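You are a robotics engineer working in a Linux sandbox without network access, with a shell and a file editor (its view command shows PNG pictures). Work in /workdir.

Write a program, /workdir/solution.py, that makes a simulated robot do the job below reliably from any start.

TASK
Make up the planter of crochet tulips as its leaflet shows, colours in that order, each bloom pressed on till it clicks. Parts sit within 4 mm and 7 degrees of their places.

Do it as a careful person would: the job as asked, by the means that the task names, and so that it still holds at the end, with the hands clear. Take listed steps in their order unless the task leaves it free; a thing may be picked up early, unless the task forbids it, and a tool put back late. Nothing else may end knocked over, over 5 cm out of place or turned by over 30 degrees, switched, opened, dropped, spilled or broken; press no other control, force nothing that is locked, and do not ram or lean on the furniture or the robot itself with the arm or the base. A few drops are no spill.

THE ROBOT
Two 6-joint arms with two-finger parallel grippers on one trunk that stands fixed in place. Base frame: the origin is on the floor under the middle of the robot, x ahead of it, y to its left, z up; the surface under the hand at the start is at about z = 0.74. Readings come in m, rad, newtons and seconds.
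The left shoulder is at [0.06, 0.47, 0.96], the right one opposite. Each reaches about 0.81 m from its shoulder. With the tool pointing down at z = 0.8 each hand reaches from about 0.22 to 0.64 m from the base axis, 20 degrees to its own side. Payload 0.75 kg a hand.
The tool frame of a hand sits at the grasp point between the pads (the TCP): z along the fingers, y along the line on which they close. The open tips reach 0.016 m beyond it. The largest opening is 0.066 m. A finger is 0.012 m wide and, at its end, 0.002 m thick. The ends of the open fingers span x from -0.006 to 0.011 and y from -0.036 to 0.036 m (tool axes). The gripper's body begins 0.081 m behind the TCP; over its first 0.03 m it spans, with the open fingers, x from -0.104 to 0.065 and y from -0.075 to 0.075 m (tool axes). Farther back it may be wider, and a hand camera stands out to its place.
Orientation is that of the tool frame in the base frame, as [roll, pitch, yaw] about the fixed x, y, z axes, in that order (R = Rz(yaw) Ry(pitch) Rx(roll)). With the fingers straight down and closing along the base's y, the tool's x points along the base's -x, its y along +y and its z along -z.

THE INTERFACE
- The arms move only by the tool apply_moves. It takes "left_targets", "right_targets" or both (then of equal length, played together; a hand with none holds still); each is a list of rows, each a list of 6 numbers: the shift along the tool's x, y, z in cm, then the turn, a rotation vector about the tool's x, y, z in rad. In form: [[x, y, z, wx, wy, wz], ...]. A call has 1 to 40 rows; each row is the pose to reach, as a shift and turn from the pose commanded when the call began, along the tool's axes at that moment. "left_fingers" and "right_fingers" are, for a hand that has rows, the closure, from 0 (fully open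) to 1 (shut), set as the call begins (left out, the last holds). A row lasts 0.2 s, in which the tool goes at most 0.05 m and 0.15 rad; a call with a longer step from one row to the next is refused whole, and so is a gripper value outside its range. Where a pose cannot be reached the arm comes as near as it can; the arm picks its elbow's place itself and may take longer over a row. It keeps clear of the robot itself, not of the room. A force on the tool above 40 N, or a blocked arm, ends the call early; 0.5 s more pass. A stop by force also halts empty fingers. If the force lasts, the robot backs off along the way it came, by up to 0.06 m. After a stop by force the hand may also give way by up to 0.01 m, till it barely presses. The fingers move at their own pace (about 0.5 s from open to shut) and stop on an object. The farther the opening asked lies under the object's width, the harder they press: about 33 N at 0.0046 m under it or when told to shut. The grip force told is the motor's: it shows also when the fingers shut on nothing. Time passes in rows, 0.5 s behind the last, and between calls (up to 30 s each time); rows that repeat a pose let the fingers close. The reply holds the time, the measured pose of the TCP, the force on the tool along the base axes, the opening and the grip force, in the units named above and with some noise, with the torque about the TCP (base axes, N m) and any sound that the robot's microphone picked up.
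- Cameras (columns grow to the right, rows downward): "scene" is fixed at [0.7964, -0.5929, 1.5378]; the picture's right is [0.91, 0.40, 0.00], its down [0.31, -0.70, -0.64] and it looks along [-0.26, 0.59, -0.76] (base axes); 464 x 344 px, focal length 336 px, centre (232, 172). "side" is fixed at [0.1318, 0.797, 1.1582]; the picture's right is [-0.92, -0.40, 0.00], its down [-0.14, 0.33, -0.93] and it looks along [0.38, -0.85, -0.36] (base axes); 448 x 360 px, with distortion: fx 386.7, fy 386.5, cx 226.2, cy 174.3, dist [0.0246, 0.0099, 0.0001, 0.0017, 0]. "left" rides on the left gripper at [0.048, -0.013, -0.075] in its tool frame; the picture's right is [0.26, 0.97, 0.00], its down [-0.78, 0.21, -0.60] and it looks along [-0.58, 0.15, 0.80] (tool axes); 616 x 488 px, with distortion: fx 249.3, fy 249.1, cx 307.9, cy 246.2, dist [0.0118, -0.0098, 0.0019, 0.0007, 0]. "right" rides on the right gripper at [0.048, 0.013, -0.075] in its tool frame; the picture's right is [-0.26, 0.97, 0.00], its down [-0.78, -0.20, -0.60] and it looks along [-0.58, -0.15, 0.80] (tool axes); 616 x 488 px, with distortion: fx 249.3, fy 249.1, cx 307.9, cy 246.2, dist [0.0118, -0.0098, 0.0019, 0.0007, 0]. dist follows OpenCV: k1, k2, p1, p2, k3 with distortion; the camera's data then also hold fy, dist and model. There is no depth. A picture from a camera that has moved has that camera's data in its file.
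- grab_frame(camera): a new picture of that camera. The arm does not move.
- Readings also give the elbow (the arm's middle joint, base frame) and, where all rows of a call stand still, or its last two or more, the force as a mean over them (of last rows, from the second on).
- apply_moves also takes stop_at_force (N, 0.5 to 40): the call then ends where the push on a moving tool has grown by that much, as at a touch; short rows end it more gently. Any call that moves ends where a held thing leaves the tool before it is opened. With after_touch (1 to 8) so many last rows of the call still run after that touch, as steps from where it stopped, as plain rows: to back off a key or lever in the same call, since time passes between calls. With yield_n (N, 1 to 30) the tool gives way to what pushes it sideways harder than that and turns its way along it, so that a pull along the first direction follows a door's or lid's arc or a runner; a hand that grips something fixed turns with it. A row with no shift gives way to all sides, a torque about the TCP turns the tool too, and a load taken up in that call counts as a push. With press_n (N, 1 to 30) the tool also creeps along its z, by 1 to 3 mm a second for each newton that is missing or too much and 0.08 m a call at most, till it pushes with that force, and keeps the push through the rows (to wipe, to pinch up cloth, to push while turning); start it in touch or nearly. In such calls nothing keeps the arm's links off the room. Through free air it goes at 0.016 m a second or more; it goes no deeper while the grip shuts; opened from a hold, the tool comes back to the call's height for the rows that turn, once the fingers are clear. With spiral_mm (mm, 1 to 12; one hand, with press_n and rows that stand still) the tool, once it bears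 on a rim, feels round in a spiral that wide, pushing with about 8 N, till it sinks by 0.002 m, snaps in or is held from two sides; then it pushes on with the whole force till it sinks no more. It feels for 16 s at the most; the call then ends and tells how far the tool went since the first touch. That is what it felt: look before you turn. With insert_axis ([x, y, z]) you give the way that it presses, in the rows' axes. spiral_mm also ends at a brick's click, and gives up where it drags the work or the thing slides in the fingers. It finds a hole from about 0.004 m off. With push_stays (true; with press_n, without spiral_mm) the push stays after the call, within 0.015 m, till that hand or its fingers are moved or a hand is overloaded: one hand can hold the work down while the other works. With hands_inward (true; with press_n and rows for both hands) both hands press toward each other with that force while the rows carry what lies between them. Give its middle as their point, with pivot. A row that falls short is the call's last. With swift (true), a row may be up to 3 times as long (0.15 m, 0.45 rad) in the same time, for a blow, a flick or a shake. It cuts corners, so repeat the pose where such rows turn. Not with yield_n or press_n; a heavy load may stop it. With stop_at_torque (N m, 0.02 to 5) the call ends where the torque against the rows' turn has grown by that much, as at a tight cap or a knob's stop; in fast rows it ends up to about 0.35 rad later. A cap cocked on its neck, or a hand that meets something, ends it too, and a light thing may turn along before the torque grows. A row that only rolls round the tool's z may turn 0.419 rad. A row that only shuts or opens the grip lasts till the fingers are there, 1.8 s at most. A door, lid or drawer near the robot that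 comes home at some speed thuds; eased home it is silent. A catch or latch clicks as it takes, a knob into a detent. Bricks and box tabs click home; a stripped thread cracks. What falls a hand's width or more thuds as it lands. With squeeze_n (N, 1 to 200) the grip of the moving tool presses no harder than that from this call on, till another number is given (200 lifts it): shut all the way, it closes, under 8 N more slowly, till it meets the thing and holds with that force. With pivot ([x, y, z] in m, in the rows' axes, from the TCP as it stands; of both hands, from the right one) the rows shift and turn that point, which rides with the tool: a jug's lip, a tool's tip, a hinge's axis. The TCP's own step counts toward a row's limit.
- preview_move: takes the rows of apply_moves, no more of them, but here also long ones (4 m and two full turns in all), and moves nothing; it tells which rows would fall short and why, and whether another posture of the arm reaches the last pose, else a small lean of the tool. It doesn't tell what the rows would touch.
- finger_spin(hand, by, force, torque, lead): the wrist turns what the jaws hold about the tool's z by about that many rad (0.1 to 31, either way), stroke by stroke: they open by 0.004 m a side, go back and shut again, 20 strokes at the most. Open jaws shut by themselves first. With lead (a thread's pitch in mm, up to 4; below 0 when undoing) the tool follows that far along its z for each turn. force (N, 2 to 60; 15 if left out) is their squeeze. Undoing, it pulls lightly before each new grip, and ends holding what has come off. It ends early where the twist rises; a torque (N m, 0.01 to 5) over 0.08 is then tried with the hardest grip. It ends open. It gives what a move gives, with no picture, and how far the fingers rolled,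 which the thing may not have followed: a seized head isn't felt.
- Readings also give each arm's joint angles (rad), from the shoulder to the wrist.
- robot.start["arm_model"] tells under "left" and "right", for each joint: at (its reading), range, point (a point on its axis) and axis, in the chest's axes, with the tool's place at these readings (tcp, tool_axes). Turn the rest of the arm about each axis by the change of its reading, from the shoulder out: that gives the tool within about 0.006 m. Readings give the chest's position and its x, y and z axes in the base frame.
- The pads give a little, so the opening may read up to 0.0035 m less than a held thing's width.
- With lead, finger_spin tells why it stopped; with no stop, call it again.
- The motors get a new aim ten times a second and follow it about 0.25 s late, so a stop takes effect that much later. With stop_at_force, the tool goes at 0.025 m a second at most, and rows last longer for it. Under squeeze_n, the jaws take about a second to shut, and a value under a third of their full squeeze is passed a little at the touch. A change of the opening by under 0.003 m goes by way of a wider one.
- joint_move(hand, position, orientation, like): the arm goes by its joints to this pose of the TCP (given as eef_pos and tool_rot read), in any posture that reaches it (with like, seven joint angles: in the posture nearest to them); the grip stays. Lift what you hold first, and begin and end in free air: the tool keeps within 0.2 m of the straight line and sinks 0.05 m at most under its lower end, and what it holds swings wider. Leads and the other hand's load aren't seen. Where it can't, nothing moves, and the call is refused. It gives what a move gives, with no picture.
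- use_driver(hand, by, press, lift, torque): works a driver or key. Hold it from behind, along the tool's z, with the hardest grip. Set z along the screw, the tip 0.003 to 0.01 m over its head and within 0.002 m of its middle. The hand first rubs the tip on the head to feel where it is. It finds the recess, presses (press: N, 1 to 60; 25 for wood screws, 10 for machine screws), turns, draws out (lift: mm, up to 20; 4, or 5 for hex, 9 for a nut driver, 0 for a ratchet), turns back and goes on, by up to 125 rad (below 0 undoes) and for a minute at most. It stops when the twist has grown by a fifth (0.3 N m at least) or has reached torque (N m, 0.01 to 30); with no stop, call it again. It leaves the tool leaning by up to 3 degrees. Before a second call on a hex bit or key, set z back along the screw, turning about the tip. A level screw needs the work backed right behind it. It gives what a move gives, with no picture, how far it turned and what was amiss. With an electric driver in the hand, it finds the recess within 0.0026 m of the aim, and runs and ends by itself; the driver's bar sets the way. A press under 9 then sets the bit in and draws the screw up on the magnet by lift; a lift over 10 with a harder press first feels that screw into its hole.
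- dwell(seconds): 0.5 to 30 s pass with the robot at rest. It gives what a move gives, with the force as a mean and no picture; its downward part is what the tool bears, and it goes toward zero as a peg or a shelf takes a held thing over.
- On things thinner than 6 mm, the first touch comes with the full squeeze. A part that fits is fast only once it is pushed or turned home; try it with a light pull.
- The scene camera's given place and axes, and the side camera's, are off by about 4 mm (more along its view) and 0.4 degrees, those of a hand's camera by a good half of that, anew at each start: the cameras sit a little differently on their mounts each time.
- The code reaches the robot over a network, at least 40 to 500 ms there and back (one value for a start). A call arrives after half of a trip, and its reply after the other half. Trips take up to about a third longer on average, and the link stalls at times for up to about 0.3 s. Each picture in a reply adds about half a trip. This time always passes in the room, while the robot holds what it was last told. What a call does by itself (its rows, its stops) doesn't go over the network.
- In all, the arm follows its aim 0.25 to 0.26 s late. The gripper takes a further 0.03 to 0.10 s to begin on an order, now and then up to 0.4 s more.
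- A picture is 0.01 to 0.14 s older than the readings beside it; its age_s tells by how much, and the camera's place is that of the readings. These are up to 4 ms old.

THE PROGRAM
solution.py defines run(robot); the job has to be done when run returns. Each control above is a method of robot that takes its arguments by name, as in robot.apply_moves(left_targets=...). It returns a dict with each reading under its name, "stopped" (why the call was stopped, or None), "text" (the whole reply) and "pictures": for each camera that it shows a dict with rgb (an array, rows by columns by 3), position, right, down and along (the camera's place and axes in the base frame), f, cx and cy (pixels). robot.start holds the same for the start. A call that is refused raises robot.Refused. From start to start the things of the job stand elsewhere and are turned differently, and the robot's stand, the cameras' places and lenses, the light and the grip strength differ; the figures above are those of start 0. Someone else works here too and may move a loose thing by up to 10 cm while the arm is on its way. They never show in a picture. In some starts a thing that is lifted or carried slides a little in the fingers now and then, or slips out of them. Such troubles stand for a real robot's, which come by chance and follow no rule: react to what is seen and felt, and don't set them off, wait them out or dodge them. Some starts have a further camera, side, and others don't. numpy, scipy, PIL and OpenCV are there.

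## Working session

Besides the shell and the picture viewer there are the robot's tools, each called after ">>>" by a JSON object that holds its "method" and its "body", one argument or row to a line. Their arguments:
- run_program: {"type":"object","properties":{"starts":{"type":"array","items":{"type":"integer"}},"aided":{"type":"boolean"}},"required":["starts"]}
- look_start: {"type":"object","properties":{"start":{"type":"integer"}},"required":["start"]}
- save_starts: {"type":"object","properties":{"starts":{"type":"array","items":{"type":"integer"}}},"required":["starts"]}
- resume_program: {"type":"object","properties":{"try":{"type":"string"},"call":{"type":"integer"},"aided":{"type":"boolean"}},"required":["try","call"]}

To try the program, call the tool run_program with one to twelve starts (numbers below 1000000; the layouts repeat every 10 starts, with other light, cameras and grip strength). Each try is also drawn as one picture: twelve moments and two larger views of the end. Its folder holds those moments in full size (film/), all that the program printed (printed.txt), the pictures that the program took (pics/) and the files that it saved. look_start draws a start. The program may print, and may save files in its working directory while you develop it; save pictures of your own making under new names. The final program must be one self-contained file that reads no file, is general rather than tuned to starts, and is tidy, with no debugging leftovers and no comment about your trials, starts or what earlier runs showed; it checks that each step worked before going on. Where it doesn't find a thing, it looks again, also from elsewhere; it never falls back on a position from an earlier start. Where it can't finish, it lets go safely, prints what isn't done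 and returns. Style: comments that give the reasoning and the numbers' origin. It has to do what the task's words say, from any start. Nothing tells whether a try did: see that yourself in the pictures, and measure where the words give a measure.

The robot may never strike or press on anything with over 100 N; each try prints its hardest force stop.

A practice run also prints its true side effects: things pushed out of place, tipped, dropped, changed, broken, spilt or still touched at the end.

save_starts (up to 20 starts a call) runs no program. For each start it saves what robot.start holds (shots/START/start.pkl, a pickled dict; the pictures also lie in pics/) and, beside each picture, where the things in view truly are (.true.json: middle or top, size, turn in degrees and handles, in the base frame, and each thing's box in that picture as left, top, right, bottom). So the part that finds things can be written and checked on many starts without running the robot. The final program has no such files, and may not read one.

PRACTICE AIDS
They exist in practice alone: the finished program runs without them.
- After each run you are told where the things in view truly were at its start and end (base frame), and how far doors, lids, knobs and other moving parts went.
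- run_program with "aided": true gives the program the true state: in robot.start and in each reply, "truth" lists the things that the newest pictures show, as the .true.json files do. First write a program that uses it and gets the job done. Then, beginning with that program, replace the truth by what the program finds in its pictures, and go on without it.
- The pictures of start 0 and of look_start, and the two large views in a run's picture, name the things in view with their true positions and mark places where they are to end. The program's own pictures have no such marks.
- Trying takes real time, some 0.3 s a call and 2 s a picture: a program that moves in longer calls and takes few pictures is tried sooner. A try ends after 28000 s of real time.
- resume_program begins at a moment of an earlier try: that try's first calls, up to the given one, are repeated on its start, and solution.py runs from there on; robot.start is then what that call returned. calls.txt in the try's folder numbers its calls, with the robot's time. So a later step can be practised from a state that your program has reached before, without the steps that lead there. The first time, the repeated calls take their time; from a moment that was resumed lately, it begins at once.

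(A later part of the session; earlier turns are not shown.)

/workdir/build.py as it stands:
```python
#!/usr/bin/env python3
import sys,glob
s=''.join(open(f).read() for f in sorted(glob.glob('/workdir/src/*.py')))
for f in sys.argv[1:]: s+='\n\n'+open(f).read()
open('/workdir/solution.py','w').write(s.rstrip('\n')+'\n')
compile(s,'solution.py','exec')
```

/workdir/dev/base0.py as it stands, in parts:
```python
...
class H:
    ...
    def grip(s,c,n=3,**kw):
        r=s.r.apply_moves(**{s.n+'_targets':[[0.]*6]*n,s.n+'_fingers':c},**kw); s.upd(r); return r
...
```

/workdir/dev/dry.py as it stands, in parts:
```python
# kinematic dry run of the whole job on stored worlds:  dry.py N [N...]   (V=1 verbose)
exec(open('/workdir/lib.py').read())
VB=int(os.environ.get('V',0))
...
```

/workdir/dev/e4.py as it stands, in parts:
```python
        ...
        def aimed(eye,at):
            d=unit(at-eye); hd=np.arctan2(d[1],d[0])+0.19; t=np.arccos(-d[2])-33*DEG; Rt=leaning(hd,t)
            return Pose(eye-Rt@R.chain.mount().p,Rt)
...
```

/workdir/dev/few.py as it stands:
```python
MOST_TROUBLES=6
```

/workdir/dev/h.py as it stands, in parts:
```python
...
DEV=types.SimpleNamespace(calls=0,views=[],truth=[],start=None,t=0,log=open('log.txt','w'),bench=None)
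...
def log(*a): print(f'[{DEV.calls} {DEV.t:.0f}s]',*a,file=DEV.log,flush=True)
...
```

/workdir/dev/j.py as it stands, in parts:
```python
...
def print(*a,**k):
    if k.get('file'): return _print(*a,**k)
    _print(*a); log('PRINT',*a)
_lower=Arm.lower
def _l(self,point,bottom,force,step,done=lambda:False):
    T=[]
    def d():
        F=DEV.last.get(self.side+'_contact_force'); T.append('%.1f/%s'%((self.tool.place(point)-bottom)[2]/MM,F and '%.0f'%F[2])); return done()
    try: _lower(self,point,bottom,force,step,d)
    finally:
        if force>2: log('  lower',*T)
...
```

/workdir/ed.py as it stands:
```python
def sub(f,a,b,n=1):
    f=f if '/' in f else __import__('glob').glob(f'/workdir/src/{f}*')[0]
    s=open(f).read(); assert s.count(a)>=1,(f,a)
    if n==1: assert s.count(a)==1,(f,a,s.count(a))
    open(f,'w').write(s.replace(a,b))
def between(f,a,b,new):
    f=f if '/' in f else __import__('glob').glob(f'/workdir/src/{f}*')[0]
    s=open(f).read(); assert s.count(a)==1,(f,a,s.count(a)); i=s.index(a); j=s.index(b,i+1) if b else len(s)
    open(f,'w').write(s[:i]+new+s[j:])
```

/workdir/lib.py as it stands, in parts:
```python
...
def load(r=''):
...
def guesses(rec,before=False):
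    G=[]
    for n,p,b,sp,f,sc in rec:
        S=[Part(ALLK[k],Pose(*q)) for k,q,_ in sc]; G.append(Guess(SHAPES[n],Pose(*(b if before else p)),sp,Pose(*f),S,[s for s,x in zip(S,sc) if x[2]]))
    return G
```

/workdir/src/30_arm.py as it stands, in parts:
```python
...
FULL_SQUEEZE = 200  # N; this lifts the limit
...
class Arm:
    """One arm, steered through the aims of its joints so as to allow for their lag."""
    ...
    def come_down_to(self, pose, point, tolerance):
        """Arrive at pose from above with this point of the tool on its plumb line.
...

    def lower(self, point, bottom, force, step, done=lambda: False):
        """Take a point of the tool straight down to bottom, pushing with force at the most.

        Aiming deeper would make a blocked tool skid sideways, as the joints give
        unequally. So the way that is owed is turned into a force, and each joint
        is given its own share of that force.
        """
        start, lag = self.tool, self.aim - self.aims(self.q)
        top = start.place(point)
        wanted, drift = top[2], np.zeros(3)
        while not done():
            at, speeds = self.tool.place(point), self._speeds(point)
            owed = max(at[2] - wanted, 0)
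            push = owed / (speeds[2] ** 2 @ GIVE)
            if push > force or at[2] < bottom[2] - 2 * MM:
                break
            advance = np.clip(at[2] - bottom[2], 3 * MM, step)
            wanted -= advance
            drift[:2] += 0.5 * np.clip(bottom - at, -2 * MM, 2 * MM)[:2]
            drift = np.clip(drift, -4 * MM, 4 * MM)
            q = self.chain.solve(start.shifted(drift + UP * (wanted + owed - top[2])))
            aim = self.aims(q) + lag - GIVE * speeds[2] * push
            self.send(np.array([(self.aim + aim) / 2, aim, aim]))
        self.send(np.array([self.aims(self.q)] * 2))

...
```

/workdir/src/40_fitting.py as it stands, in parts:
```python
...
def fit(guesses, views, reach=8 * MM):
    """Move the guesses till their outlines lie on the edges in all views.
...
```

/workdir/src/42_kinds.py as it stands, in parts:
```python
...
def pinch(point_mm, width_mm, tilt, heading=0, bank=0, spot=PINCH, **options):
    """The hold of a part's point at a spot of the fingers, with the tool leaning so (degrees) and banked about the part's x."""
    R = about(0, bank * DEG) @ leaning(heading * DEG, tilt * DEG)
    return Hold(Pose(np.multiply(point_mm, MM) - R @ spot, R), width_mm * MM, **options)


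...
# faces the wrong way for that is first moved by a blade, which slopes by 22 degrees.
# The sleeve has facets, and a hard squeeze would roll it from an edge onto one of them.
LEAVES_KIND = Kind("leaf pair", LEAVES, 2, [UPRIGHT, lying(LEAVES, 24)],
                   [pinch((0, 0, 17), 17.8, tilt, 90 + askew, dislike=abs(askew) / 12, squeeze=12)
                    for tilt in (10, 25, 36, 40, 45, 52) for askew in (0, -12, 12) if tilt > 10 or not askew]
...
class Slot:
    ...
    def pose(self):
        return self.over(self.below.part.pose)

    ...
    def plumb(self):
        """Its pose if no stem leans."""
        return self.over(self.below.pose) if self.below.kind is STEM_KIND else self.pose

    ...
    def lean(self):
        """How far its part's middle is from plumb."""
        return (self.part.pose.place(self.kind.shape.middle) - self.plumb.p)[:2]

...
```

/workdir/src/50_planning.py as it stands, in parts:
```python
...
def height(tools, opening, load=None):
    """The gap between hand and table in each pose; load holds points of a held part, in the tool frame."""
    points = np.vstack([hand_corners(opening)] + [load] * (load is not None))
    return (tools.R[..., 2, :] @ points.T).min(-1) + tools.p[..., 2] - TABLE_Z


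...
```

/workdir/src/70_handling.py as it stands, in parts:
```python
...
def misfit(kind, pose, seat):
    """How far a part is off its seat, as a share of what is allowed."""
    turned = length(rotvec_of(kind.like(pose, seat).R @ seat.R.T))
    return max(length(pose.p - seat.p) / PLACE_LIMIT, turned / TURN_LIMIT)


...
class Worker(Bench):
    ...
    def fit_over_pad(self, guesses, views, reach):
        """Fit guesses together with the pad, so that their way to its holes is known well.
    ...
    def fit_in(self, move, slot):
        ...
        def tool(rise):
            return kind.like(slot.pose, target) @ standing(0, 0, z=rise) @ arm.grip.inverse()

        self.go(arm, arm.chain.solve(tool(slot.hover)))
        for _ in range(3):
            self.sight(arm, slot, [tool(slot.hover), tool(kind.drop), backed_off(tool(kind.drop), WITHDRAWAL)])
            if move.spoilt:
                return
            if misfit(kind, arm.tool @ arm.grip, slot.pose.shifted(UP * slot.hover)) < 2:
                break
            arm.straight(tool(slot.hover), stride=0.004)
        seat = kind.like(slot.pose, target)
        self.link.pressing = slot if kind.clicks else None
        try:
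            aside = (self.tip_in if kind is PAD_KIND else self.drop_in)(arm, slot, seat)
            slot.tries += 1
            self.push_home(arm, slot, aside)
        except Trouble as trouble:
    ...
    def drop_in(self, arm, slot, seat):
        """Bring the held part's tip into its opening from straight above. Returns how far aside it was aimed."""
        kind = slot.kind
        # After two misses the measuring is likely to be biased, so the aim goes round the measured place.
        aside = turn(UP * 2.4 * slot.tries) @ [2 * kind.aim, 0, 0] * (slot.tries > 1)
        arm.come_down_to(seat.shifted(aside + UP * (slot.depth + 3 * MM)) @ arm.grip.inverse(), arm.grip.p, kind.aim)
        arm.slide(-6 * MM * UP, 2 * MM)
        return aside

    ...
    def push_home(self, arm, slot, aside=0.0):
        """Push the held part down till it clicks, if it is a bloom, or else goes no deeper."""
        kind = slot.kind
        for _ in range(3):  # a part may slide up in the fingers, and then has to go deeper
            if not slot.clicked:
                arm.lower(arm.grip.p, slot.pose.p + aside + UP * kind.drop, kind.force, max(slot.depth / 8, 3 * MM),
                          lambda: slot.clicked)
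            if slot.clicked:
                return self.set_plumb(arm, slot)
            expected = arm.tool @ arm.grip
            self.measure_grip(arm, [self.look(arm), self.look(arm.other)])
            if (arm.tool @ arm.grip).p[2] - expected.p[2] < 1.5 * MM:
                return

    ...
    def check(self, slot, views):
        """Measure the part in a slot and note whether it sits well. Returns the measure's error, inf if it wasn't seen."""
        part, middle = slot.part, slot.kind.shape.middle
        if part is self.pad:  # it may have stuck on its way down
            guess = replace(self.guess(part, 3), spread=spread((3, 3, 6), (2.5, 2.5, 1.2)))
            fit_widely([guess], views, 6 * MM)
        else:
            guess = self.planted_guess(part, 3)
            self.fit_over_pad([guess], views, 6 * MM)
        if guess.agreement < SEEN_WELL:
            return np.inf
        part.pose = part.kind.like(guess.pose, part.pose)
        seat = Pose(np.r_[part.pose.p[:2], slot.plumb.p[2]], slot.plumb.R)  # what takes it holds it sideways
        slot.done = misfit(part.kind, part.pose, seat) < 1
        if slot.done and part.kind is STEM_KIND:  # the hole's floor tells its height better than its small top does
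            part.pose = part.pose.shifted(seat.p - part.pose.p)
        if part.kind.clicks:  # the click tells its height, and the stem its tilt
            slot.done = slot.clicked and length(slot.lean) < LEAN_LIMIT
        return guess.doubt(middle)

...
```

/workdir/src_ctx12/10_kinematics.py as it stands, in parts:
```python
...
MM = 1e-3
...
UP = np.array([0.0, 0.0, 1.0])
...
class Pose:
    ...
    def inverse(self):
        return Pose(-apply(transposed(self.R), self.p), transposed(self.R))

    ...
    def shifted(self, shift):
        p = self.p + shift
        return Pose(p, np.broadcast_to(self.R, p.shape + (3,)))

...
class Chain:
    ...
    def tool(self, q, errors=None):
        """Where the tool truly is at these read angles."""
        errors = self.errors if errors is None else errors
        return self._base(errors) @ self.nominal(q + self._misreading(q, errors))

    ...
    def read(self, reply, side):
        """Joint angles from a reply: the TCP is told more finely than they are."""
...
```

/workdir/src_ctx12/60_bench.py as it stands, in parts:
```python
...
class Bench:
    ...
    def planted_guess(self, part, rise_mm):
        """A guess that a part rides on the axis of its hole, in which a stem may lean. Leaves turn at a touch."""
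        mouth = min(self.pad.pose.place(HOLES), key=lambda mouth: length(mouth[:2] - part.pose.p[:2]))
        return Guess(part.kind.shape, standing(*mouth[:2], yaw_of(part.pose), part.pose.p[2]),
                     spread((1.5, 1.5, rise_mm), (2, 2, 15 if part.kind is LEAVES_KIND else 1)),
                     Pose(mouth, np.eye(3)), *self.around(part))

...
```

View /workdir/v/m.png

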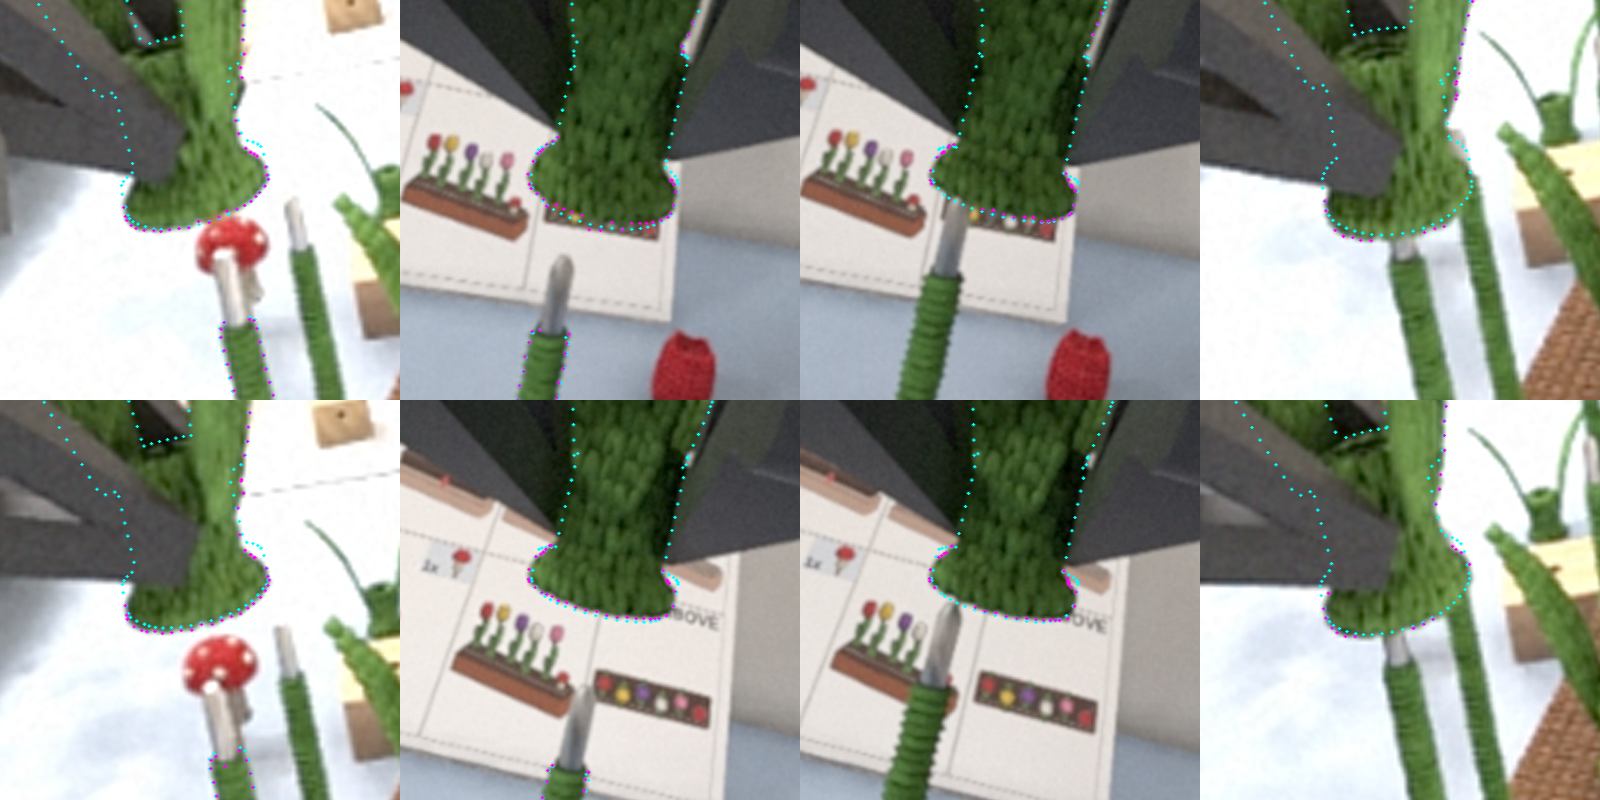

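```bash
cd /workdir && cp -r src src_ctx13 && cat > /tmp/e.py <<'EOF'
from ed import *
sub('30','''    def lower(self, point, bottom, force, step, done=lambda: False):
        """Take a point of the tool straight down to bottom, pushing with force at the most.
''','''    def lower(self, point, bottom, force, step, done=lambda: False, axis=UP):
        """Take a point of the tool down along an axis to bottom, pushing with force at the most.
''')
sub('30','''            drift[:2] += 0.5 * np.clip(bottom - at, -2 * MM, 2 * MM)[:2]
''','''            drift[:2] += 0.5 * np.clip(bottom + axis * (at[2] - bottom[2]) - at, -2 * MM, 2 * MM)[:2]
''')
sub('30','''start.shifted(drift + UP * (wanted + owed - top[2]))''','''start.shifted(drift + axis * (wanted + owed - top[2]))''')
sub('70','''            if misfit(kind, arm.tool @ arm.grip, slot.pose.shifted(UP * slot.hover)) < 2:
''','''            if misfit(kind, arm.tool @ arm.grip, tool(slot.hover) @ arm.grip) < 2:
''')
sub('70','''        """Bring the held part's tip into its opening from straight above. Returns how far aside it was aimed."""''',
'''        """Bring the held part's tip into its opening, which may lean. Returns how far aside it was aimed."""''')
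sub('70','''        arm.come_down_to(seat.shifted(aside + UP * (slot.depth + 3 * MM)) @ arm.grip.inverse(), arm.grip.p, kind.aim)
''','''        entry = seat.shifted(aside + seat.R[:, 2] * (slot.depth + 3 * MM))
        arm.come_down_to(entry @ arm.grip.inverse(), arm.grip.p, kind.aim)
''')
sub('70','''                          lambda: slot.clicked)
''','''                          lambda: slot.clicked, slot.pose.R[:, 2])
''')
sub('70','''            guess = self.planted_guess(part, 3)
            self.fit_over_pad([guess], views, 6 * MM)
''','''            # One that was let go too high may have sunk since, and a stem's sides look the same at any height.
            guess, rise = self.planted_guess(part, 3), max(part.pose.p[2] - slot.plumb.p[2], 0)
            poses = guess.pose.shifted(-np.outer(np.linspace(0, rise, int(rise / (5 * MM)) + 2), UP))
            tries = [replace(guess, pose=poses[k]) for k in range(len(poses.p))]
            for other in tries:
                fit([other], views, 6 * MM)
            guess.pose = poses[np.argmax([other.agreement for other in tries])]
            self.fit_over_pad([guess], views, 6 * MM)
''')
EOF
python3 /tmp/e.py; sed -n 42,110p src/10_kinematics.py; sed -n 45,112p dev/j.py
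```

```text
def about(axis, angle):
    """Rotations about the x, y or z axis (0, 1, 2), for any array of angles."""
    c, s = np.cos(angle), np.sin(angle)
    i, j = (axis + 1) % 3, (axis + 2) % 3
    R = np.zeros(np.shape(angle) + (3, 3))
    R[..., axis, axis] = 1
    R[..., i, i], R[..., j, j], R[..., j, i], R[..., i, j] = c, c, s, -s
    return R


def apply(R, v):
    return np.einsum("...ij,...j->...i", R, v)


def transposed(R):
    return np.swapaxes(R, -1, -2)


def cross_matrix(v):
    return np.cross(np.eye(3), v[..., None, :])


def swing(a, b):
    """The smallest rotation that takes direction a to direction b."""
    axis = np.cross(a, b)
    if length(axis) < 1e-9:
        axis = np.cross(a, [1.0, 0.1, 0.0])
    return turn(unit(axis) * angle_between(a, b))


def leaning(heading, tilt):
    """Tool axes: fingers down, then leant forward by tilt toward heading.

    The fingers close along a level line and the camera is on the underside,
    from where it sees the foot of a held part and what lies below it.
    """
    heading, tilt = np.broadcast_arrays(heading, tilt)
    return about(2, heading) @ about(1, np.pi - tilt)


@dataclass
class Pose:
    """Place and axes of a frame (or of an array of frames)."""
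    p: np.ndarray
    R: np.ndarray

    def __matmul__(self, other):
        return Pose(self.p + apply(self.R, other.p), self.R @ other.R)

    def __getitem__(self, index):
        return Pose(self.p[index], self.R[index])

    def inverse(self):
        return Pose(-apply(transposed(self.R), self.p), transposed(self.R))

    def place(self, points):
        """Points given in this frame, in the outer frame."""
        return np.asarray(points) @ transposed(self.R) + self.p[..., None, :] \
            if np.ndim(points) > 1 else apply(self.R, np.asarray(points, float)) + self.p

    def local(self, points):
        return (np.asarray(points) - self.p) @ self.R

    def shifted(self, shift):
        p = self.p + shift
        return Pose(p, np.broadcast_to(self.R, p.shape + (3,)))

        try: return super().tip_in(arm,slot,seat)
        finally: del arm.straight
    def set_plumb(s,arm,slot):
        m=slot.kind.shape.middle*UP; b=((arm.tool@arm.grip).place(m)-slot.plumb.place(m))/MM
        super().set_plumb(arm,slot); log('  plumb',b,'->',((arm.tool@arm.grip).place(m)-slot.plumb.place(m))/MM)
    def push_home(s,arm,slot,*a):
        log('  entry',((arm.tool@arm.grip).p-slot.pose.p)/MM)
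        try: super().push_home(arm,slot,*a)
        finally: log('  pushed',((arm.tool@arm.grip).p-slot.pose.p)/MM,'F',DEV.last.get(arm.side+'_contact_force'))
_settle=Arm.settle
def _s(self,goal,point,*a,**k):
    r=_settle(self,goal,point,*a,**k)
    if r>1.5*MM: log('  settle miss',(goal-self.tool.place(point))/MM,'F',DEV.last.get(self.side+'_contact_force'))
    return r
Arm.settle=_s
_print=print
def print(*a,**k):
    if k.get('file'): return _print(*a,**k)
    _print(*a); log('PRINT',*a)
_lower=Arm.lower
def _l(self,point,bottom,force,step,done=lambda:False):
    T=[]
    def d():
        F=DEV.last.get(self.side+'_contact_force'); T.append('%.1f/%s'%((self.tool.place(point)-bottom)[2]/MM,F and '%.0f'%F[2])); return done()
    try: _lower(self,point,bottom,force,step,d)
    finally:
        if force>2: log('  lower',*T)
Arm.lower=_l
def find_ck(robot):
    t=robot.start['time_s']
    if t<1: return None
    best=None
    for f in sorted(glob.glob('/workdir/runs/*/log.txt')):
        for l in open(f):
            if 'CHECKPOINT' in l and abs(float(l.split()[1][:-2])-t)<0.6:
                c=os.path.basename(os.path.dirname(f))+'/ck%s.pkl'%l.split()[3]
                d=pickle.load(open('/workdir/runs/'+c,'rb')); s=d['state']
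                e=sum(np.abs(Chain(d['start'],side).read(robot.start,side)-a['aim']).max() for side,a in zip(('left','right'),s['arms']))
                if best is None or e<best[0]: best=e,c
    log('RESUME',best); return best[1]
def run(robot):
    CK=find_ck(robot)
    job=begin(robot,Dev,CK)
    try:
        try:
            if not CK: job.begin()
            job.work(); print('END done=%d/17'%sum(x.done for x in job.slots))
        except (Hopeless,Trouble) as reason: print('Giving up:',reason)
        job.finish()
    except Exception: log(traceback.format_exc()); raise
    finally: dump_views()
_cdt=Arm.come_down_to
def _c(self,pose,point,tol):
    T=[]; f=self.follow
    def g(*a,**k):
        f(*a,**k); T.append('%s F%s'%((pose.place(point)-self.tool.place(point))/MM,np.round(DEV.last.get(self.side+'_contact_force'))))
    self.follow=g
    try: _cdt(self,pose,point,tol)
    except Trouble: log('  comedown',*T); raise
    finally: del self.follow
Arm.come_down_to=_c
```

```bash
cd /workdir && cat > /tmp/e.py <<'EOF'
from ed import *
sub('dev/j.py','def _l(self,point,bottom,force,step,done=lambda:False):','def _l(self,point,bottom,force,step,done=lambda:False,axis=UP):')
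sub('dev/j.py','_lower(self,point,bottom,force,step,d)','_lower(self,point,bottom,force,step,d,axis)')
open('/workdir/dev/j.py','a').write('''
_fingers=Arm.fingers
def _f(self,opening,squeeze=FULL_SQUEEZE):
    _fingers(self,opening,squeeze)
    if opening==0 and not self.held: log('  shut %.1f'%(self.opening/MM),'sq',squeeze,'F',DEV.last.get(self.side+'_grasp_force'))
Arm.fingers=_f
''')
EOF
python3 /tmp/e.py; cat > solution.py <<'EOF'
def run(robot):
    s=robot.start
    print(s['time_s'],s['left_gripper_width'],s['left_grasp_force'],s['left_contact_force'])
    robot.grab_frame(camera='left')
    r=robot.dwell(seconds=1)
    print(r['left_gripper_width'],r['left_grasp_force'])
    robot.grab_frame(camera='left')
EOF
sed -n 393,401p runs/056_start145/calls.txt; sed -n 448,459p runs/056_start147/calls.txt; sed -n 492,498p runs/056_start143/calls.txt
```

```text
393 724.1 s grab_frame
394 726.7 s apply_moves
395 729.1 s apply_moves
396 730.3 s apply_moves
397 731.5 s apply_moves
398 732.7 s apply_moves
399 734.8 s apply_moves
400 737.8 s apply_moves
401 737.9 s grab_frame
448 1038.0 s grab_frame
449 1041.0 s apply_moves
450 1043.9 s apply_moves
451 1045.4 s apply_moves
452 1047.0 s apply_moves
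453 1048.6 s apply_moves
454 1050.3 s apply_moves
455 1052.0 s apply_moves
456 1053.9 s apply_moves
457 1055.2 s apply_moves
458 1058.5 s apply_moves
459 1059.0 s grab_frame
492 1168.3 s grab_frame
493 1171.3 s apply_moves
494 1174.0 s apply_moves
495 1176.9 s apply_moves
496 1178.2 s apply_moves
497 1181.3 s apply_moves
498 1181.8 s grab_frame
```

>>> {"method": "resume_program", "body": {
  "try": "056_start145",
  "call": 398
}}

```text
start 145: the program ran to its end; ended at 735 s after 3 calls; force stops 0; side effects: tulip leaves1 is still touched; picture: runs/057_start145/film.png
truly, at the start (base frame, m): clay planter middle [0.59, -0.024, 0.763], turned 88.0 degrees; soil pad middle [0.339, -0.002, 0.766], turned 9.0 degrees; tulip stem middle [0.478, 0.177, 0.814], turned -90.0 degrees; leaf pair middle [0.345, 0.363, 0.776], turned -59.0 degrees; tulip stem middle [0.517, 0.176, 0.814], turned -90.0 degrees; leaf pair middle [0.304, 0.205, 0.776], turned -84.0 degrees; tulip stem middle [0.563, 0.174, 0.814], turned -90.0 degrees; leaf pair middle [0.734, 0.218, 0.776], turned 3.0 degrees; tulip stem middle [0.601, 0.176, 0.814], turned -90.0 degrees; leaf pair middle [0.547, 0.349, 0.776], turned 93.0 degrees; tulip stem middle [0.645, 0.173, 0.814], turned -90.0 degrees; leaf pair middle [0.676, 0.345, 0.776], turned 12.0 degrees; crochet toadstool middle [0.438, 0.11, 0.769], turned 42.0 degrees; tulip bloom middle [0.301, -0.261, 0.76], turned 16.0 degrees; tulip bloom middle [0.329, -0.117, 0.76], turned 115.0 degrees; tulip bloom middle [0.441, -0.404, 0.76], turned 166.0 degrees
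truly, at the end (base frame, m): clay planter middle [0.525, -0.028, 0.763], turned 72.0 degrees; soil pad middle [0.525, -0.028, 0.774], turned 72.0 degrees; tulip stem middle [0.51, -0.102, 0.843], turned -124.0 degrees; leaf pair middle [0.419, 0.029, 0.776], turned -85.0 degrees; tulip stem middle [0.51, -0.049, 0.831], turned -137.0 degrees; leaf pair middle [0.304, 0.205, 0.776], turned -84.0 degrees; tulip stem middle [0.541, -0.006, 0.831], turned -123.0 degrees; leaf pair middle [0.734, 0.218, 0.776], turned 3.0 degrees; tulip stem middle [0.571, 0.089, 0.821], turned -159.0 degrees; leaf pair middle [0.547, 0.349, 0.776], turned 93.0 degrees; tulip stem middle [0.542, 0.045, 0.844], turned -62.0 degrees; leaf pair middle [0.676, 0.345, 0.776], turned 12.0 degrees; crochet toadstool middle [0.438, 0.11, 0.769], turned 42.0 degrees; tulip bloom middle [0.301, -0.261, 0.76], turned 16.0 degrees; tulip bloom middle [0.329, -0.117, 0.76], turned 115.0 degrees; tulip bloom middle [0.441, -0.404, 0.76], turned 166.0 degrees
732.7 0.0231 11.6 [2.1, -6.2, 0.0]
0.0231 11.3
```

>>> {"method": "resume_program", "body": {
  "try": "056_start143",
  "call": 468
}}

```text
start 143: the program ran to its end; ended at 1107 s after 3 calls; force stops 0; side effects: tulip leaves1 is still touched; picture: runs/058_start143/film.png
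truly, at the start (base frame, m): clay planter middle [0.614, 0.125, 0.763], turned -92.0 degrees; soil pad middle [0.444, 0.073, 0.766], turned 88.0 degrees; tulip stem middle [0.442, 0.348, 0.814], turned -96.0 degrees; leaf pair middle [0.43, 0.582, 0.776], turned -70.0 degrees; tulip stem middle [0.481, 0.343, 0.814], turned -96.0 degrees; leaf pair middle [0.449, 0.494, 0.776], turned -157.0 degrees; tulip stem middle [0.527, 0.337, 0.814], turned -96.0 degrees; leaf pair middle [0.782, 0.479, 0.776], turned 158.0 degrees; tulip stem middle [0.565, 0.334, 0.814], turned -96.0 degrees; leaf pair middle [0.713, 0.41, 0.776], turned 2.0 degrees; tulip stem middle [0.608, 0.327, 0.814], turned -96.0 degrees; leaf pair middle [0.555, 0.427, 0.776], turned -130.0 degrees; crochet toadstool middle [0.517, 0.222, 0.769], turned -120.0 degrees; tulip bloom middle [0.282, 0.041, 0.76], turned 172.0 degrees; tulip bloom middle [0.726, -0.18, 0.76], turned 17.0 degrees; tulip bloom middle [0.49, -0.265, 0.76], turned 145.0 degrees
truly, at the end (base frame, m): clay planter middle [0.436, 0.044, 0.763], turned -105.0 degrees; soil pad middle [0.435, 0.043, 0.774], turned 74.0 degrees; tulip stem middle [0.422, -0.032, 0.843], turned 138.0 degrees; leaf pair middle [0.43, 0.585, 0.776], turned -81.0 degrees; tulip stem middle [0.421, 0.021, 0.831], turned 120.0 degrees; leaf pair middle [0.474, 0.161, 0.836], turned 75.0 degrees; tulip stem middle [0.449, 0.065, 0.831], turned 123.0 degrees; leaf pair middle [0.782, 0.479, 0.776], turned 158.0 degrees; tulip stem middle [0.475, 0.161, 0.822], turned 139.0 degrees; leaf pair middle [0.713, 0.41, 0.776], turned 2.0 degrees; tulip stem middle [0.447, 0.117, 0.843], turned -128.0 degrees; leaf pair middle [0.45, 0.064, 0.836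], turned -105.0 degrees; crochet toadstool middle [0.617, 0.577, 0.752], turned 23.0 degrees; tulip bloom middle [0.282, 0.041, 0.76], turned 172.0 degrees; tulip bloom middle [0.726, -0.18, 0.76], turned 17.0 degrees; tulip bloom middle [0.49, -0.265, 0.76], turned 145.0 degrees
1104.2 0.0217 10.2 [-1.6, -0.1, 3.1]
0.0217 9.9
```

```bash
cd /workdir; ls runs/057_start145/pics runs/058_start143/pics | head -20; python3 - <<'EOF'
import cv2,glob,numpy as np
ims=[]
for r in ('057_start145','058_start143'):
    f=sorted(glob.glob(f'/workdir/runs/{r}/pics/*left*.png'))[-1]
    im=cv2.imread(f)[::-1,::-1]; im=(255*(im/255.)**.6).astype(np.uint8)
    ims.append(cv2.resize(np.ascontiguousarray(im[100:360,170:450]),None,fx=2.8,fy=2.8,interpolation=cv2.INTER_CUBIC))
cv2.imwrite('/workdir/v/m.png',np.hstack(ims))
EOF
```

```text
runs/057_start145/pics:
444_left.json
444_left.png
446_left.json
446_left.png

runs/058_start143/pics:
521_left.json
521_left.png
523_left.json
523_left.png
```

View /workdir/v/m.png

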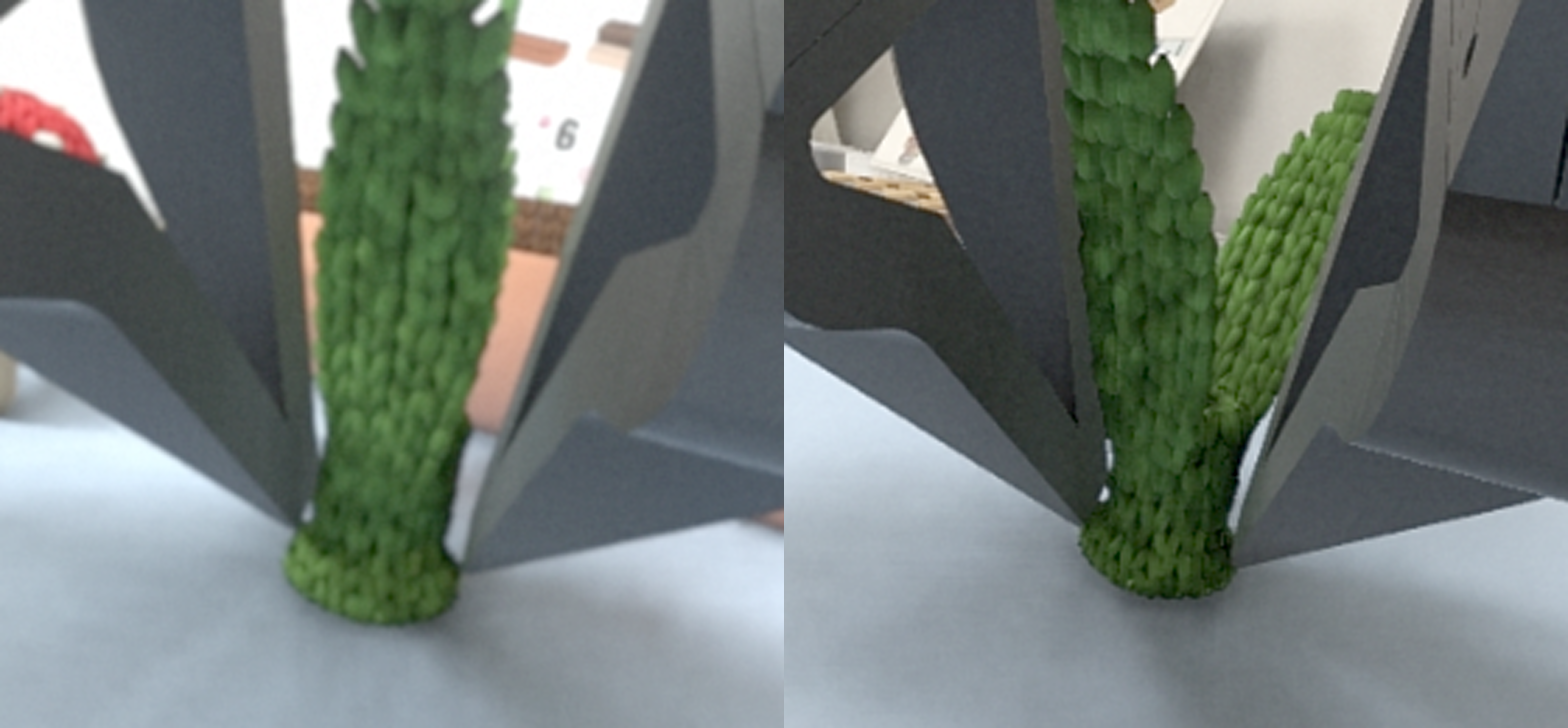

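```bash
cd /workdir && cat > /tmp/e.py <<'EOF'
from ed import *
sub('42','pinch((0, 0, 17), 17.8, tilt','pinch((0, 0, 19), 17.8, tilt')
sub('42','''# The sleeve has facets, and a hard squeeze would roll it from an edge onto one of them.
''','''# The sleeve has facets, and a hard squeeze would roll it from an edge onto one of them.
# The fingers' corners reach 12 mm below the pinch, and must stay off the flange.
''')
EOF
python3 /tmp/e.py
for r in runs/056_start*; do echo "$(basename $r) moves $(grep -c 'MOVE' $r/log.txt) adjust: $(grep 'MOVE adjust' $r/log.txt | awk '{print $5$6}' | tr '\n' ' ') spoilt $(grep -c spoilt $r/log.txt) wide $(grep -c 'fit\*' $r/log.txt) rests $(grep -c ' rest ' $r/log.txt)"; done; grep -h "CHECK .*False" runs/056_start1[45]*/log.txt | cut -c1-170 | head -60
```

```text
056_start129 moves 31 adjust: 1stem 1stem 1stem 1stem 1stem 1stem 1stem 1stem  spoilt 0 wide 25 rests 4
056_start141 moves 24 adjust: 15pink  spoilt 0 wide 4 rests 4
056_start142 moves 27 adjust: 12yellow 15pink 13purple 14white 13purple 14white  spoilt 0 wide 2 rests 3
056_start143 moves 32 adjust: 9leaf 15pink 9leaf  spoilt 1 wide 5 rests 7
056_start144 moves 29 adjust: 10leaf 10leaf 12yellow  spoilt 1 wide 17 rests 5
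056_start145 moves 30 adjust: 12yellow  spoilt 2 wide 3 rests 6
056_start146 moves 21 adjust:  spoilt 0 wide 4 rests 3
056_start147 moves 30 adjust: 13purple 12yellow 12yellow 12yellow 12yellow  spoilt 1 wide 3 rests 3
056_start148 moves 26 adjust:  spoilt 1 wide 2 rests 6
056_start150 moves 34 adjust: 12yellow 12yellow 12yellow 15pink 15pink  spoilt 2 wide 8 rests 4
[844 1666s]   CHECK 15 pink bloom 0.3 False [-2.8 -1.3  1.1] [ 0.6 -1.3  0. ] truth [0.507, 0.126, 0.907] d[-16.5  95.5 -12.8] yaw34.0 tilt0 z[0.887, 0.927]
[848 1683s]   CHECK 15 pink bloom 0.4 False [-2.7 -1.4  1.3] [ 1.  -1.6  0. ] truth [0.507, 0.126, 0.907] d[-16.4  95.9 -12.7] yaw34.0 tilt0 z[0.887, 0.927]
[640 1163s]   CHECK 12 yellow bloom 0.4 False [2.4 0.6 0.6] [-0.1  1.   0. ] truth [0.482, 0.105, 0.919] d[-1.  -8.1 -0.3] yaw-79.0 tilt1 z[0.899, 0.94]
[646 1185s]   CHECK 12 yellow bloom 0.3 False [ 3.1 -0.4  0.6] [ 0.2  1.7 -0. ] truth [0.482, 0.105, 0.919] d[-2.2 -7.2 -0.7] yaw-79.0 tilt1 z[0.899, 0.94]
[797 1438s]   CHECK 15 pink bloom 0.4 False [3.3 1.1 1.5] [-0.6  1.4  0. ] truth [0.437, 0.077, 0.907] d[ 95.1  12.6 -12.8] yaw41.0 tilt2 z[0.886, 0.928]
[803 1463s]   CHECK 15 pink bloom 0.3 False [3.  0.6 0.9] [-0.6  1.2  0. ] truth [0.437, 0.077, 0.907] d[ 95.6  13.  -12.8] yaw41.0 tilt2 z[0.886, 0.928]
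[839 1539s]   CHECK 13 purple bloom 0.2 False [ 2.8 -1.1  0.9] [0.2 1.1 0. ] truth [0.437, 0.077, 0.907] d[-1.8 -7.1 -0.9] yaw41.0 tilt2 z[0.886, 0.928]
[839 1539s]   CHECK 14 white bloom 0.2 False [ 2.3 -1.   0.9] [ 0.4  0.8 -0. ] truth [0.437, 0.077, 0.907] d[ 51.  -11.7  -1. ] yaw41.0 tilt2 z[0.886, 0.928]
[843 1551s]   CHECK 13 purple bloom 0.4 False [ 2.8 -2.5  0.6] [ 1.1  0.9 -0. ] truth [0.437, 0.077, 0.907] d[-2.  -6.3 -0.7] yaw41.0 tilt2 z[0.886, 0.928]
[869 1594s]   CHECK 14 white bloom 0.4 False [ 2.6 -1.7  0.7] [ 1.3  1.6 -0. ] truth [0.437, 0.079, 0.907] d[50.5 -9.5 -0.9] yaw41.0 tilt1 z[0.887, 0.928]
[901 1668s]   CHECK 13 purple bloom 0.2 False [2.3 0.6 0.8] [-0.7  0.9  0. ] truth [0.437, 0.079, 0.907] d[-1.5 -7.  -0.8] yaw41.0 tilt1 z[0.887, 0.928]
[905 1684s]   CHECK 13 purple bloom 0.4 False [ 2.4 -0.8  0.3] [ 0.3  0.7 -0. ] truth [0.437, 0.079, 0.907] d[-1.6 -6.1 -0.6] yaw41.0 tilt1 z[0.887, 0.928]
[942 1759s]   CHECK 14 white bloom 0.2 False [ 1.8 -1.8  0.5] [ 0.4  0.8 -0. ] truth [0.433, 0.079, 0.907] d[ 47.3 -10.2  -0.8] yaw41.0 tilt0 z[0.887, 0.927]
[946 1771s]   CHECK 14 white bloom 0.3 False [ 2.  -1.2  1.1] [0.7 1.2 0. ] truth [0.433, 0.079, 0.907] d[ 47.  -10.   -0.9] yaw41.0 tilt0 z[0.887, 0.927]
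[660 1543s]   CHECK 9 leaf pair 0.9 False [-1.  -0.1 -0.6] [ 1.1  0.2 -5.8] truth [0.421, 0.019, 0.836] d[ 7.  -2.   0.2] yaw71.0 tilt0 z[0.8, 0.872]
[667 1564s]   CHECK 9 leaf pair 0.4 False [-0.2 -1.   0.2] [-0.1  0.2 -6.6] truth [0.421, 0.02, 0.836] d[ 6.3 -1.1 -0.7] yaw68.0 tilt0 z[0.8, 0.872]
[702 1662s]   CHECK 9 leaf pair 0.2 False [1.5 0.9 0.3] [ 0.  -0.2  5. ] truth [0.423, 0.021, 0.836] d[ 6.6 -1.9 -0.9] yaw80.0 tilt0 z[0.8, 0.872]
[884 2050s]   CHECK 15 pink bloom 0.4 False [-2.2 -1.  -0.3] [ 0.2 -1.4 -0. ] truth [0.451, 0.064, 0.907] d[ 38.5  96.9 -13. ] yaw-131.0 tilt0 z[0.887, 0.927]
[890 2076s]   CHECK 15 pink bloom 0.4 False [-4.6 -2.   0.6] [ 0.3 -0.7 -0. ] truth [0.451, 0.064, 0.907] d[ 38.8  96.4 -13.1] yaw-131.0 tilt0 z[0.887, 0.927]
[926 2166s]   CHECK 9 leaf pair 0.3 False [-0.4  0.2  0.9] [-0.3 -0.5  5. ] truth [0.422, 0.02, 0.836] d[ 7.  -2.5 -1.4] yaw80.0 tilt0 z[0.8, 0.872]
[926 2166s]   CHECK 14 white bloom 0.4 False [-3.5 -0.4  0.1] [ 0.2 -1.5  0. ] truth [0.451, 0.064, 0.907] d[38.8 42.1 -0.5] yaw-131.0 tilt0 z[0.887, 0.927]
[931 2190s]   CHECK 9 leaf pair 0.4 False [ 0.4 -0.1  0. ] [-0.4 -0.   5.1] truth [0.422, 0.02, 0.836] d[ 6.1 -1.8 -0.6] yaw80.0 tilt0 z[0.8, 0.872]
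[630 1540s]   CHECK 10 leaf pair 0.5 False [-1.6 -1.3  0.5] [ 0.8 -1.6  6.5] truth [0.36, 0.047, 0.836] d[ 3.5 -0.  -0. ] yaw103.0 tilt0 z[0.8, 0.872]
[637 1567s]   CHECK 10 leaf pair 0.3 False [-2.8 -1.4  1.7] [ 0.1 -0.2  6.1] truth [0.36, 0.047, 0.836] d[ 2.5 -0.9 -0.6] yaw103.0 tilt0 z[0.8, 0.872]
[656 1613s]   CHECK 10 leaf pair 0.3 False [-0.8 -1.2  0.2] [ 0.4 -0.2  6.7] truth [0.36, 0.047, 0.836] d[ 1.5 -0.7  0.4] yaw103.0 tilt0 z[0.8, 0.872]
[1001 2394s]   CHECK 12 yellow bloom 0.2 False [ 3.1 -2.8  0.8] [ 1.4  2.  -0. ] truth [0.334, 0.192, 0.919] d[ 2.4 -0.2  0.3] yaw-177.0 tilt2 z[0.898, 0.94]
[1005 2412s]   CHECK 12 yellow bloom 0.4 False [ 2.9 -2.1  0.5] [1.3 1.2 0. ] truth [0.334, 0.192, 0.919] d[ 3.  -0.6  0.4] yaw-177.0 tilt2 z[0.898, 0.94]
[1034 2463s]   CHECK 12 yellow bloom 0.4 False [-1.2  2.4  2.7] [-0.8 -0.6 -0. ] truth [0.33, 0.195, 0.919] d[ 2.3 -2.  -1.6] yaw-177.0 tilt0 z[0.899, 0.939]
[877 1654s]   CHECK 12 yellow bloom 0.3 False [ 2.3 -3.2  0.9] [ 1.1  1.  -0. ] truth [0.544, 0.042, 0.919] d[-1.8 -1.3 -1.4] yaw177.0 tilt2 z[0.898, 0.94]
[882 1672s]   CHECK 12 yellow bloom 0.4 False [ 2.8 -2.5  1. ] [ 1.1  1.2 -0. ] truth [0.544, 0.042, 0.919] d[-2.1 -1.9 -1.6] yaw177.0 tilt2 z[0.898, 0.94]
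[795 1840s]   CHECK 13 purple bloom 0.4 False [-2.8 -0.2  0.5] [ 0.6 -1.3  0. ] truth [0.41, 0.012, 0.907] d[ 6.1 -1.6 -0.6] yaw48.0 tilt1 z[0.887, 0.927]
[801 1866s]   CHECK 13 purple bloom 0.5 False [-2.5  0.6  0.8] [ 0.3 -1.2 -0. ] truth [0.41, 0.012, 0.907] d[ 5.6 -2.2 -1.7] yaw48.0 tilt1 z[0.887, 0.927]
[825 1912s]   CHECK 13 purple bloom 0.4 False [ 2.3  0.2 -0.4] [-0.3  1.5  0. ] truth [0.414, 0.011, 0.907] d[ 5.3 -2.4 -0.3] yaw48.0 tilt1 z[0.887, 0.927]
[845 1979s]   CHECK 12 yellow bloom 0.3 False [4.  2.6 0.3] [-0.7  1.9  0. ] truth [0.429, 0.065, 0.919] d[ 6.2 -2.1 -0.7] yaw158.0 tilt2 z[0.898, 0.94]
[850 1999s]   CHECK 12 yellow bloom 0.3 False [4.2 3.7 1.1] [-1.   2.1 -0. ] truth [0.429, 0.065, 0.919] d[ 5.9 -1.2 -0.7] yaw158.0 tilt2 z[0.898, 0.94]
[875 2041s]   CHECK 12 yellow bloom 0.4 False [2.3 3.1 1.5] [-1.6  0.8  0. ] truth [0.426, 0.064, 0.919] d[ 4.8 -1.8 -1. ] yaw159.0 tilt1 z[0.899, 0.94]
[882 2063s]   CHECK 12 yellow bloom 0.3 False [2.2 2.2 0.9] [-1.2  1.2  0. ] truth [0.426, 0.064, 0.919] d[ 5.4 -1.8 -0.5] yaw159.0 tilt1 z[0.899, 0.94]
[907 2110s]   CHECK 12 yellow bloom 0.4 False [ 1.6 -3.3  1.6] [ 1.6  0.9 -0. ] truth [0.424, 0.058, 0.919] d[ 4.8 -2.7 -1.1] yaw159.0 tilt2 z[0.898, 0.94]
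[913 2128s]   CHECK 12 yellow bloom 0.4 False [ 1.2 -3.9  0.6] [1.4 0.5 0. ] truth [0.424, 0.058, 0.919] d[ 5.6 -2.2 -0.6] yaw159.0 tilt2 z[0.898, 0.94]
[951 2217s]   CHECK 12 yellow bloom 0.3 False [-1.9 -1.7  0.9] [ 1.1 -0.4  0. ] truth [0.421, 0.061, 0.919] d[ 4.9 -1.8 -0.7] yaw159.0 tilt1 z[0.899, 0.939]
[956 2238s]   CHECK 12 yellow bloom 0.4 False [-1.3 -1.8  0.8] [ 1.2 -0.5 -0. ] truth [0.421, 0.061, 0.919] d[ 5.  -1.3 -0.7] yaw159.0 tilt1 z[0.899, 0.939]
[373 786s]   CHECK 2 stem 0.3 False [-0.2 -0.3  3.1] [ 0.2  1.5 -0. ] truth [0.389, 0.104, 0.844] d[-2.6 -0.2 -2.8] yaw-31.0 tilt2 z[0.776, 0.911]
[926 1908s]   CHECK 12 yellow bloom 0.3 False [2.7 2.4 0.9] [-1.1  1.2  0. ] truth [0.471, 0.047, 0.919] d[ 1.8 -4.5 -1. ] yaw46.0 tilt2 z[0.898, 0.94]
[931 1930s]   CHECK 12 yellow bloom 0.3 False [3. 3. 1.] [-0.8  0.7 -0. ] truth [0.471, 0.047, 0.919] d[ 2.5 -3.9 -1.5] yaw46.0 tilt2 z[0.898, 0.94]
[955 1968s]   CHECK 12 yellow bloom 0.4 False [1.5 3.3 0.8] [-1.8  0.4 -0. ] truth [0.47, 0.048, 0.919] d[ 2.9 -3.5 -1.2] yaw47.0 tilt2 z[0.899, 0.94]
[962 1987s]   CHECK 12 yellow bloom 0.3 False [1.2 3.2 1.1] [-1.3  0.7  0. ] truth [0.47, 0.048, 0.919] d[ 2.4 -3.4 -1.4] yaw47.0 tilt2 z[0.899, 0.94]
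[1004 2070s]   CHECK 12 yellow bloom 0.3 False [-1.6 -1.8  0.9] [ 0.6 -0.7  0. ] truth [0.466, 0.042, 0.919] d[ 1.7 -4.7 -1.1] yaw48.0 tilt1 z[0.899, 0.939]
[1009 2092s]   CHECK 12 yellow bloom 0.4 False [-0.9 -2.5  0.8] [ 1.1 -0.5 -0. ] truth [0.466, 0.042, 0.919] d[ 1.2 -3.8 -1.3] yaw48.0 tilt1 z[0.899, 0.939]
[1095 2295s]   CHECK 15 pink bloom 0.3 False [-2.1  1.3  1.7] [-0.6 -0.9 -0. ] truth [0.465, -0.009, 0.907] d[ 36.9  88.7 -13.4] yaw-178.0 tilt0 z[0.887, 0.927]
[1099 2309s]   CHECK 15 pink bloom 0.3 False [0.2 2.6 0.5] [-0.9 -0.6 -0. ] truth [0.465, -0.009, 0.907] d[ 37.   88.4 -13.4] yaw-178.0 tilt0 z[0.887, 0.927]
[1138 2396s]   CHECK 14 white bloom 0.4 False [-1.5  1.8  1.1] [-0.7 -0.8 -0. ] truth [0.466, -0.008, 0.907] d[36.  36.5 -1.2] yaw-178.0 tilt0 z[0.887, 0.927]
[1138 2396s]   CHECK 15 pink bloom 0.3 False [-3.1 -4.   1.1] [ 1.8 -1.2 -0. ] truth [0.466, -0.008, 0.907] d[ 39.6  94.9 -13.1] yaw-178.0 tilt0 z[0.887, 0.927]
[1146 2424s]   CHECK 15 pink bloom 0.5 False [-2.2 -3.6  0.6] [ 1.5 -1.4  0. ] truth [0.466, -0.008, 0.907] d[ 39.2  93.  -13.5] yaw-178.0 tilt0 z[0.887, 0.927]
```

```bash
cd /workdir && cat > /tmp/s.py <<'EOF'
exec(open('/workdir/lib.py').read())
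link,V,st=load('056_start129')
for ids in ((90,91),(92,93),(99,100),(101,102)):
    W=[V[i] for i in ids]; guess=guesses(W[0].fits[-1],True)[0]; rise=guess.pose.p[2]-.754
    poses = guess.pose.shifted(-np.outer(np.linspace(0, rise, int(rise / (5 * MM)) + 2), UP))
    tries = [replace(guess, pose=poses[k]) for k in range(len(poses.p))]
    for o in tries: fit([o],W,6*MM)
    print(ids,' | '.join('%.0f->%.1f a%.2f'%(p[2]/MM,o.pose.p[2]/MM,o.agreement) for p,o in zip(poses.p,tries)))
EOF
export OMP_NUM_THREADS=1 OPENBLAS_NUM_THREADS=1; python3 /tmp/s.py; python3 dev/dry.py 5 | awk '{print substr($0,length($0)-70)}'; ./build.py dev/h.py dev/j.py dev/few.py
```

```text
(90, 91) 775->774.8 a0.75 | 771->770.7 a0.76 | 767->766.5 a0.82 | 762->755.7 a0.94 | 758->755.3 a0.95 | 754->754.9 a0.95
(92, 93) 775->774.4 a0.73 | 771->769.9 a0.79 | 767->766.5 a0.80 | 762->762.3 a0.85 | 758->755.1 a0.95 | 754->754.6 a0.94
(99, 100) 777->776.6 a0.73 | 772->772.1 a0.78 | 768->767.5 a0.81 | 763->755.7 a0.95 | 759->755.1 a0.95 | 754->754.5 a0.95
(101, 102) 777->776.6 a0.72 | 772->772.1 a0.75 | 768->767.6 a0.79 | 763->763.0 a0.84 | 759->754.9 a0.93 | 754->754.3 a0.93
20,74) (25,74) (20,89) to:R0.2 (21,95) (20,74) (25,74) (20,89) DONE 51s
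```

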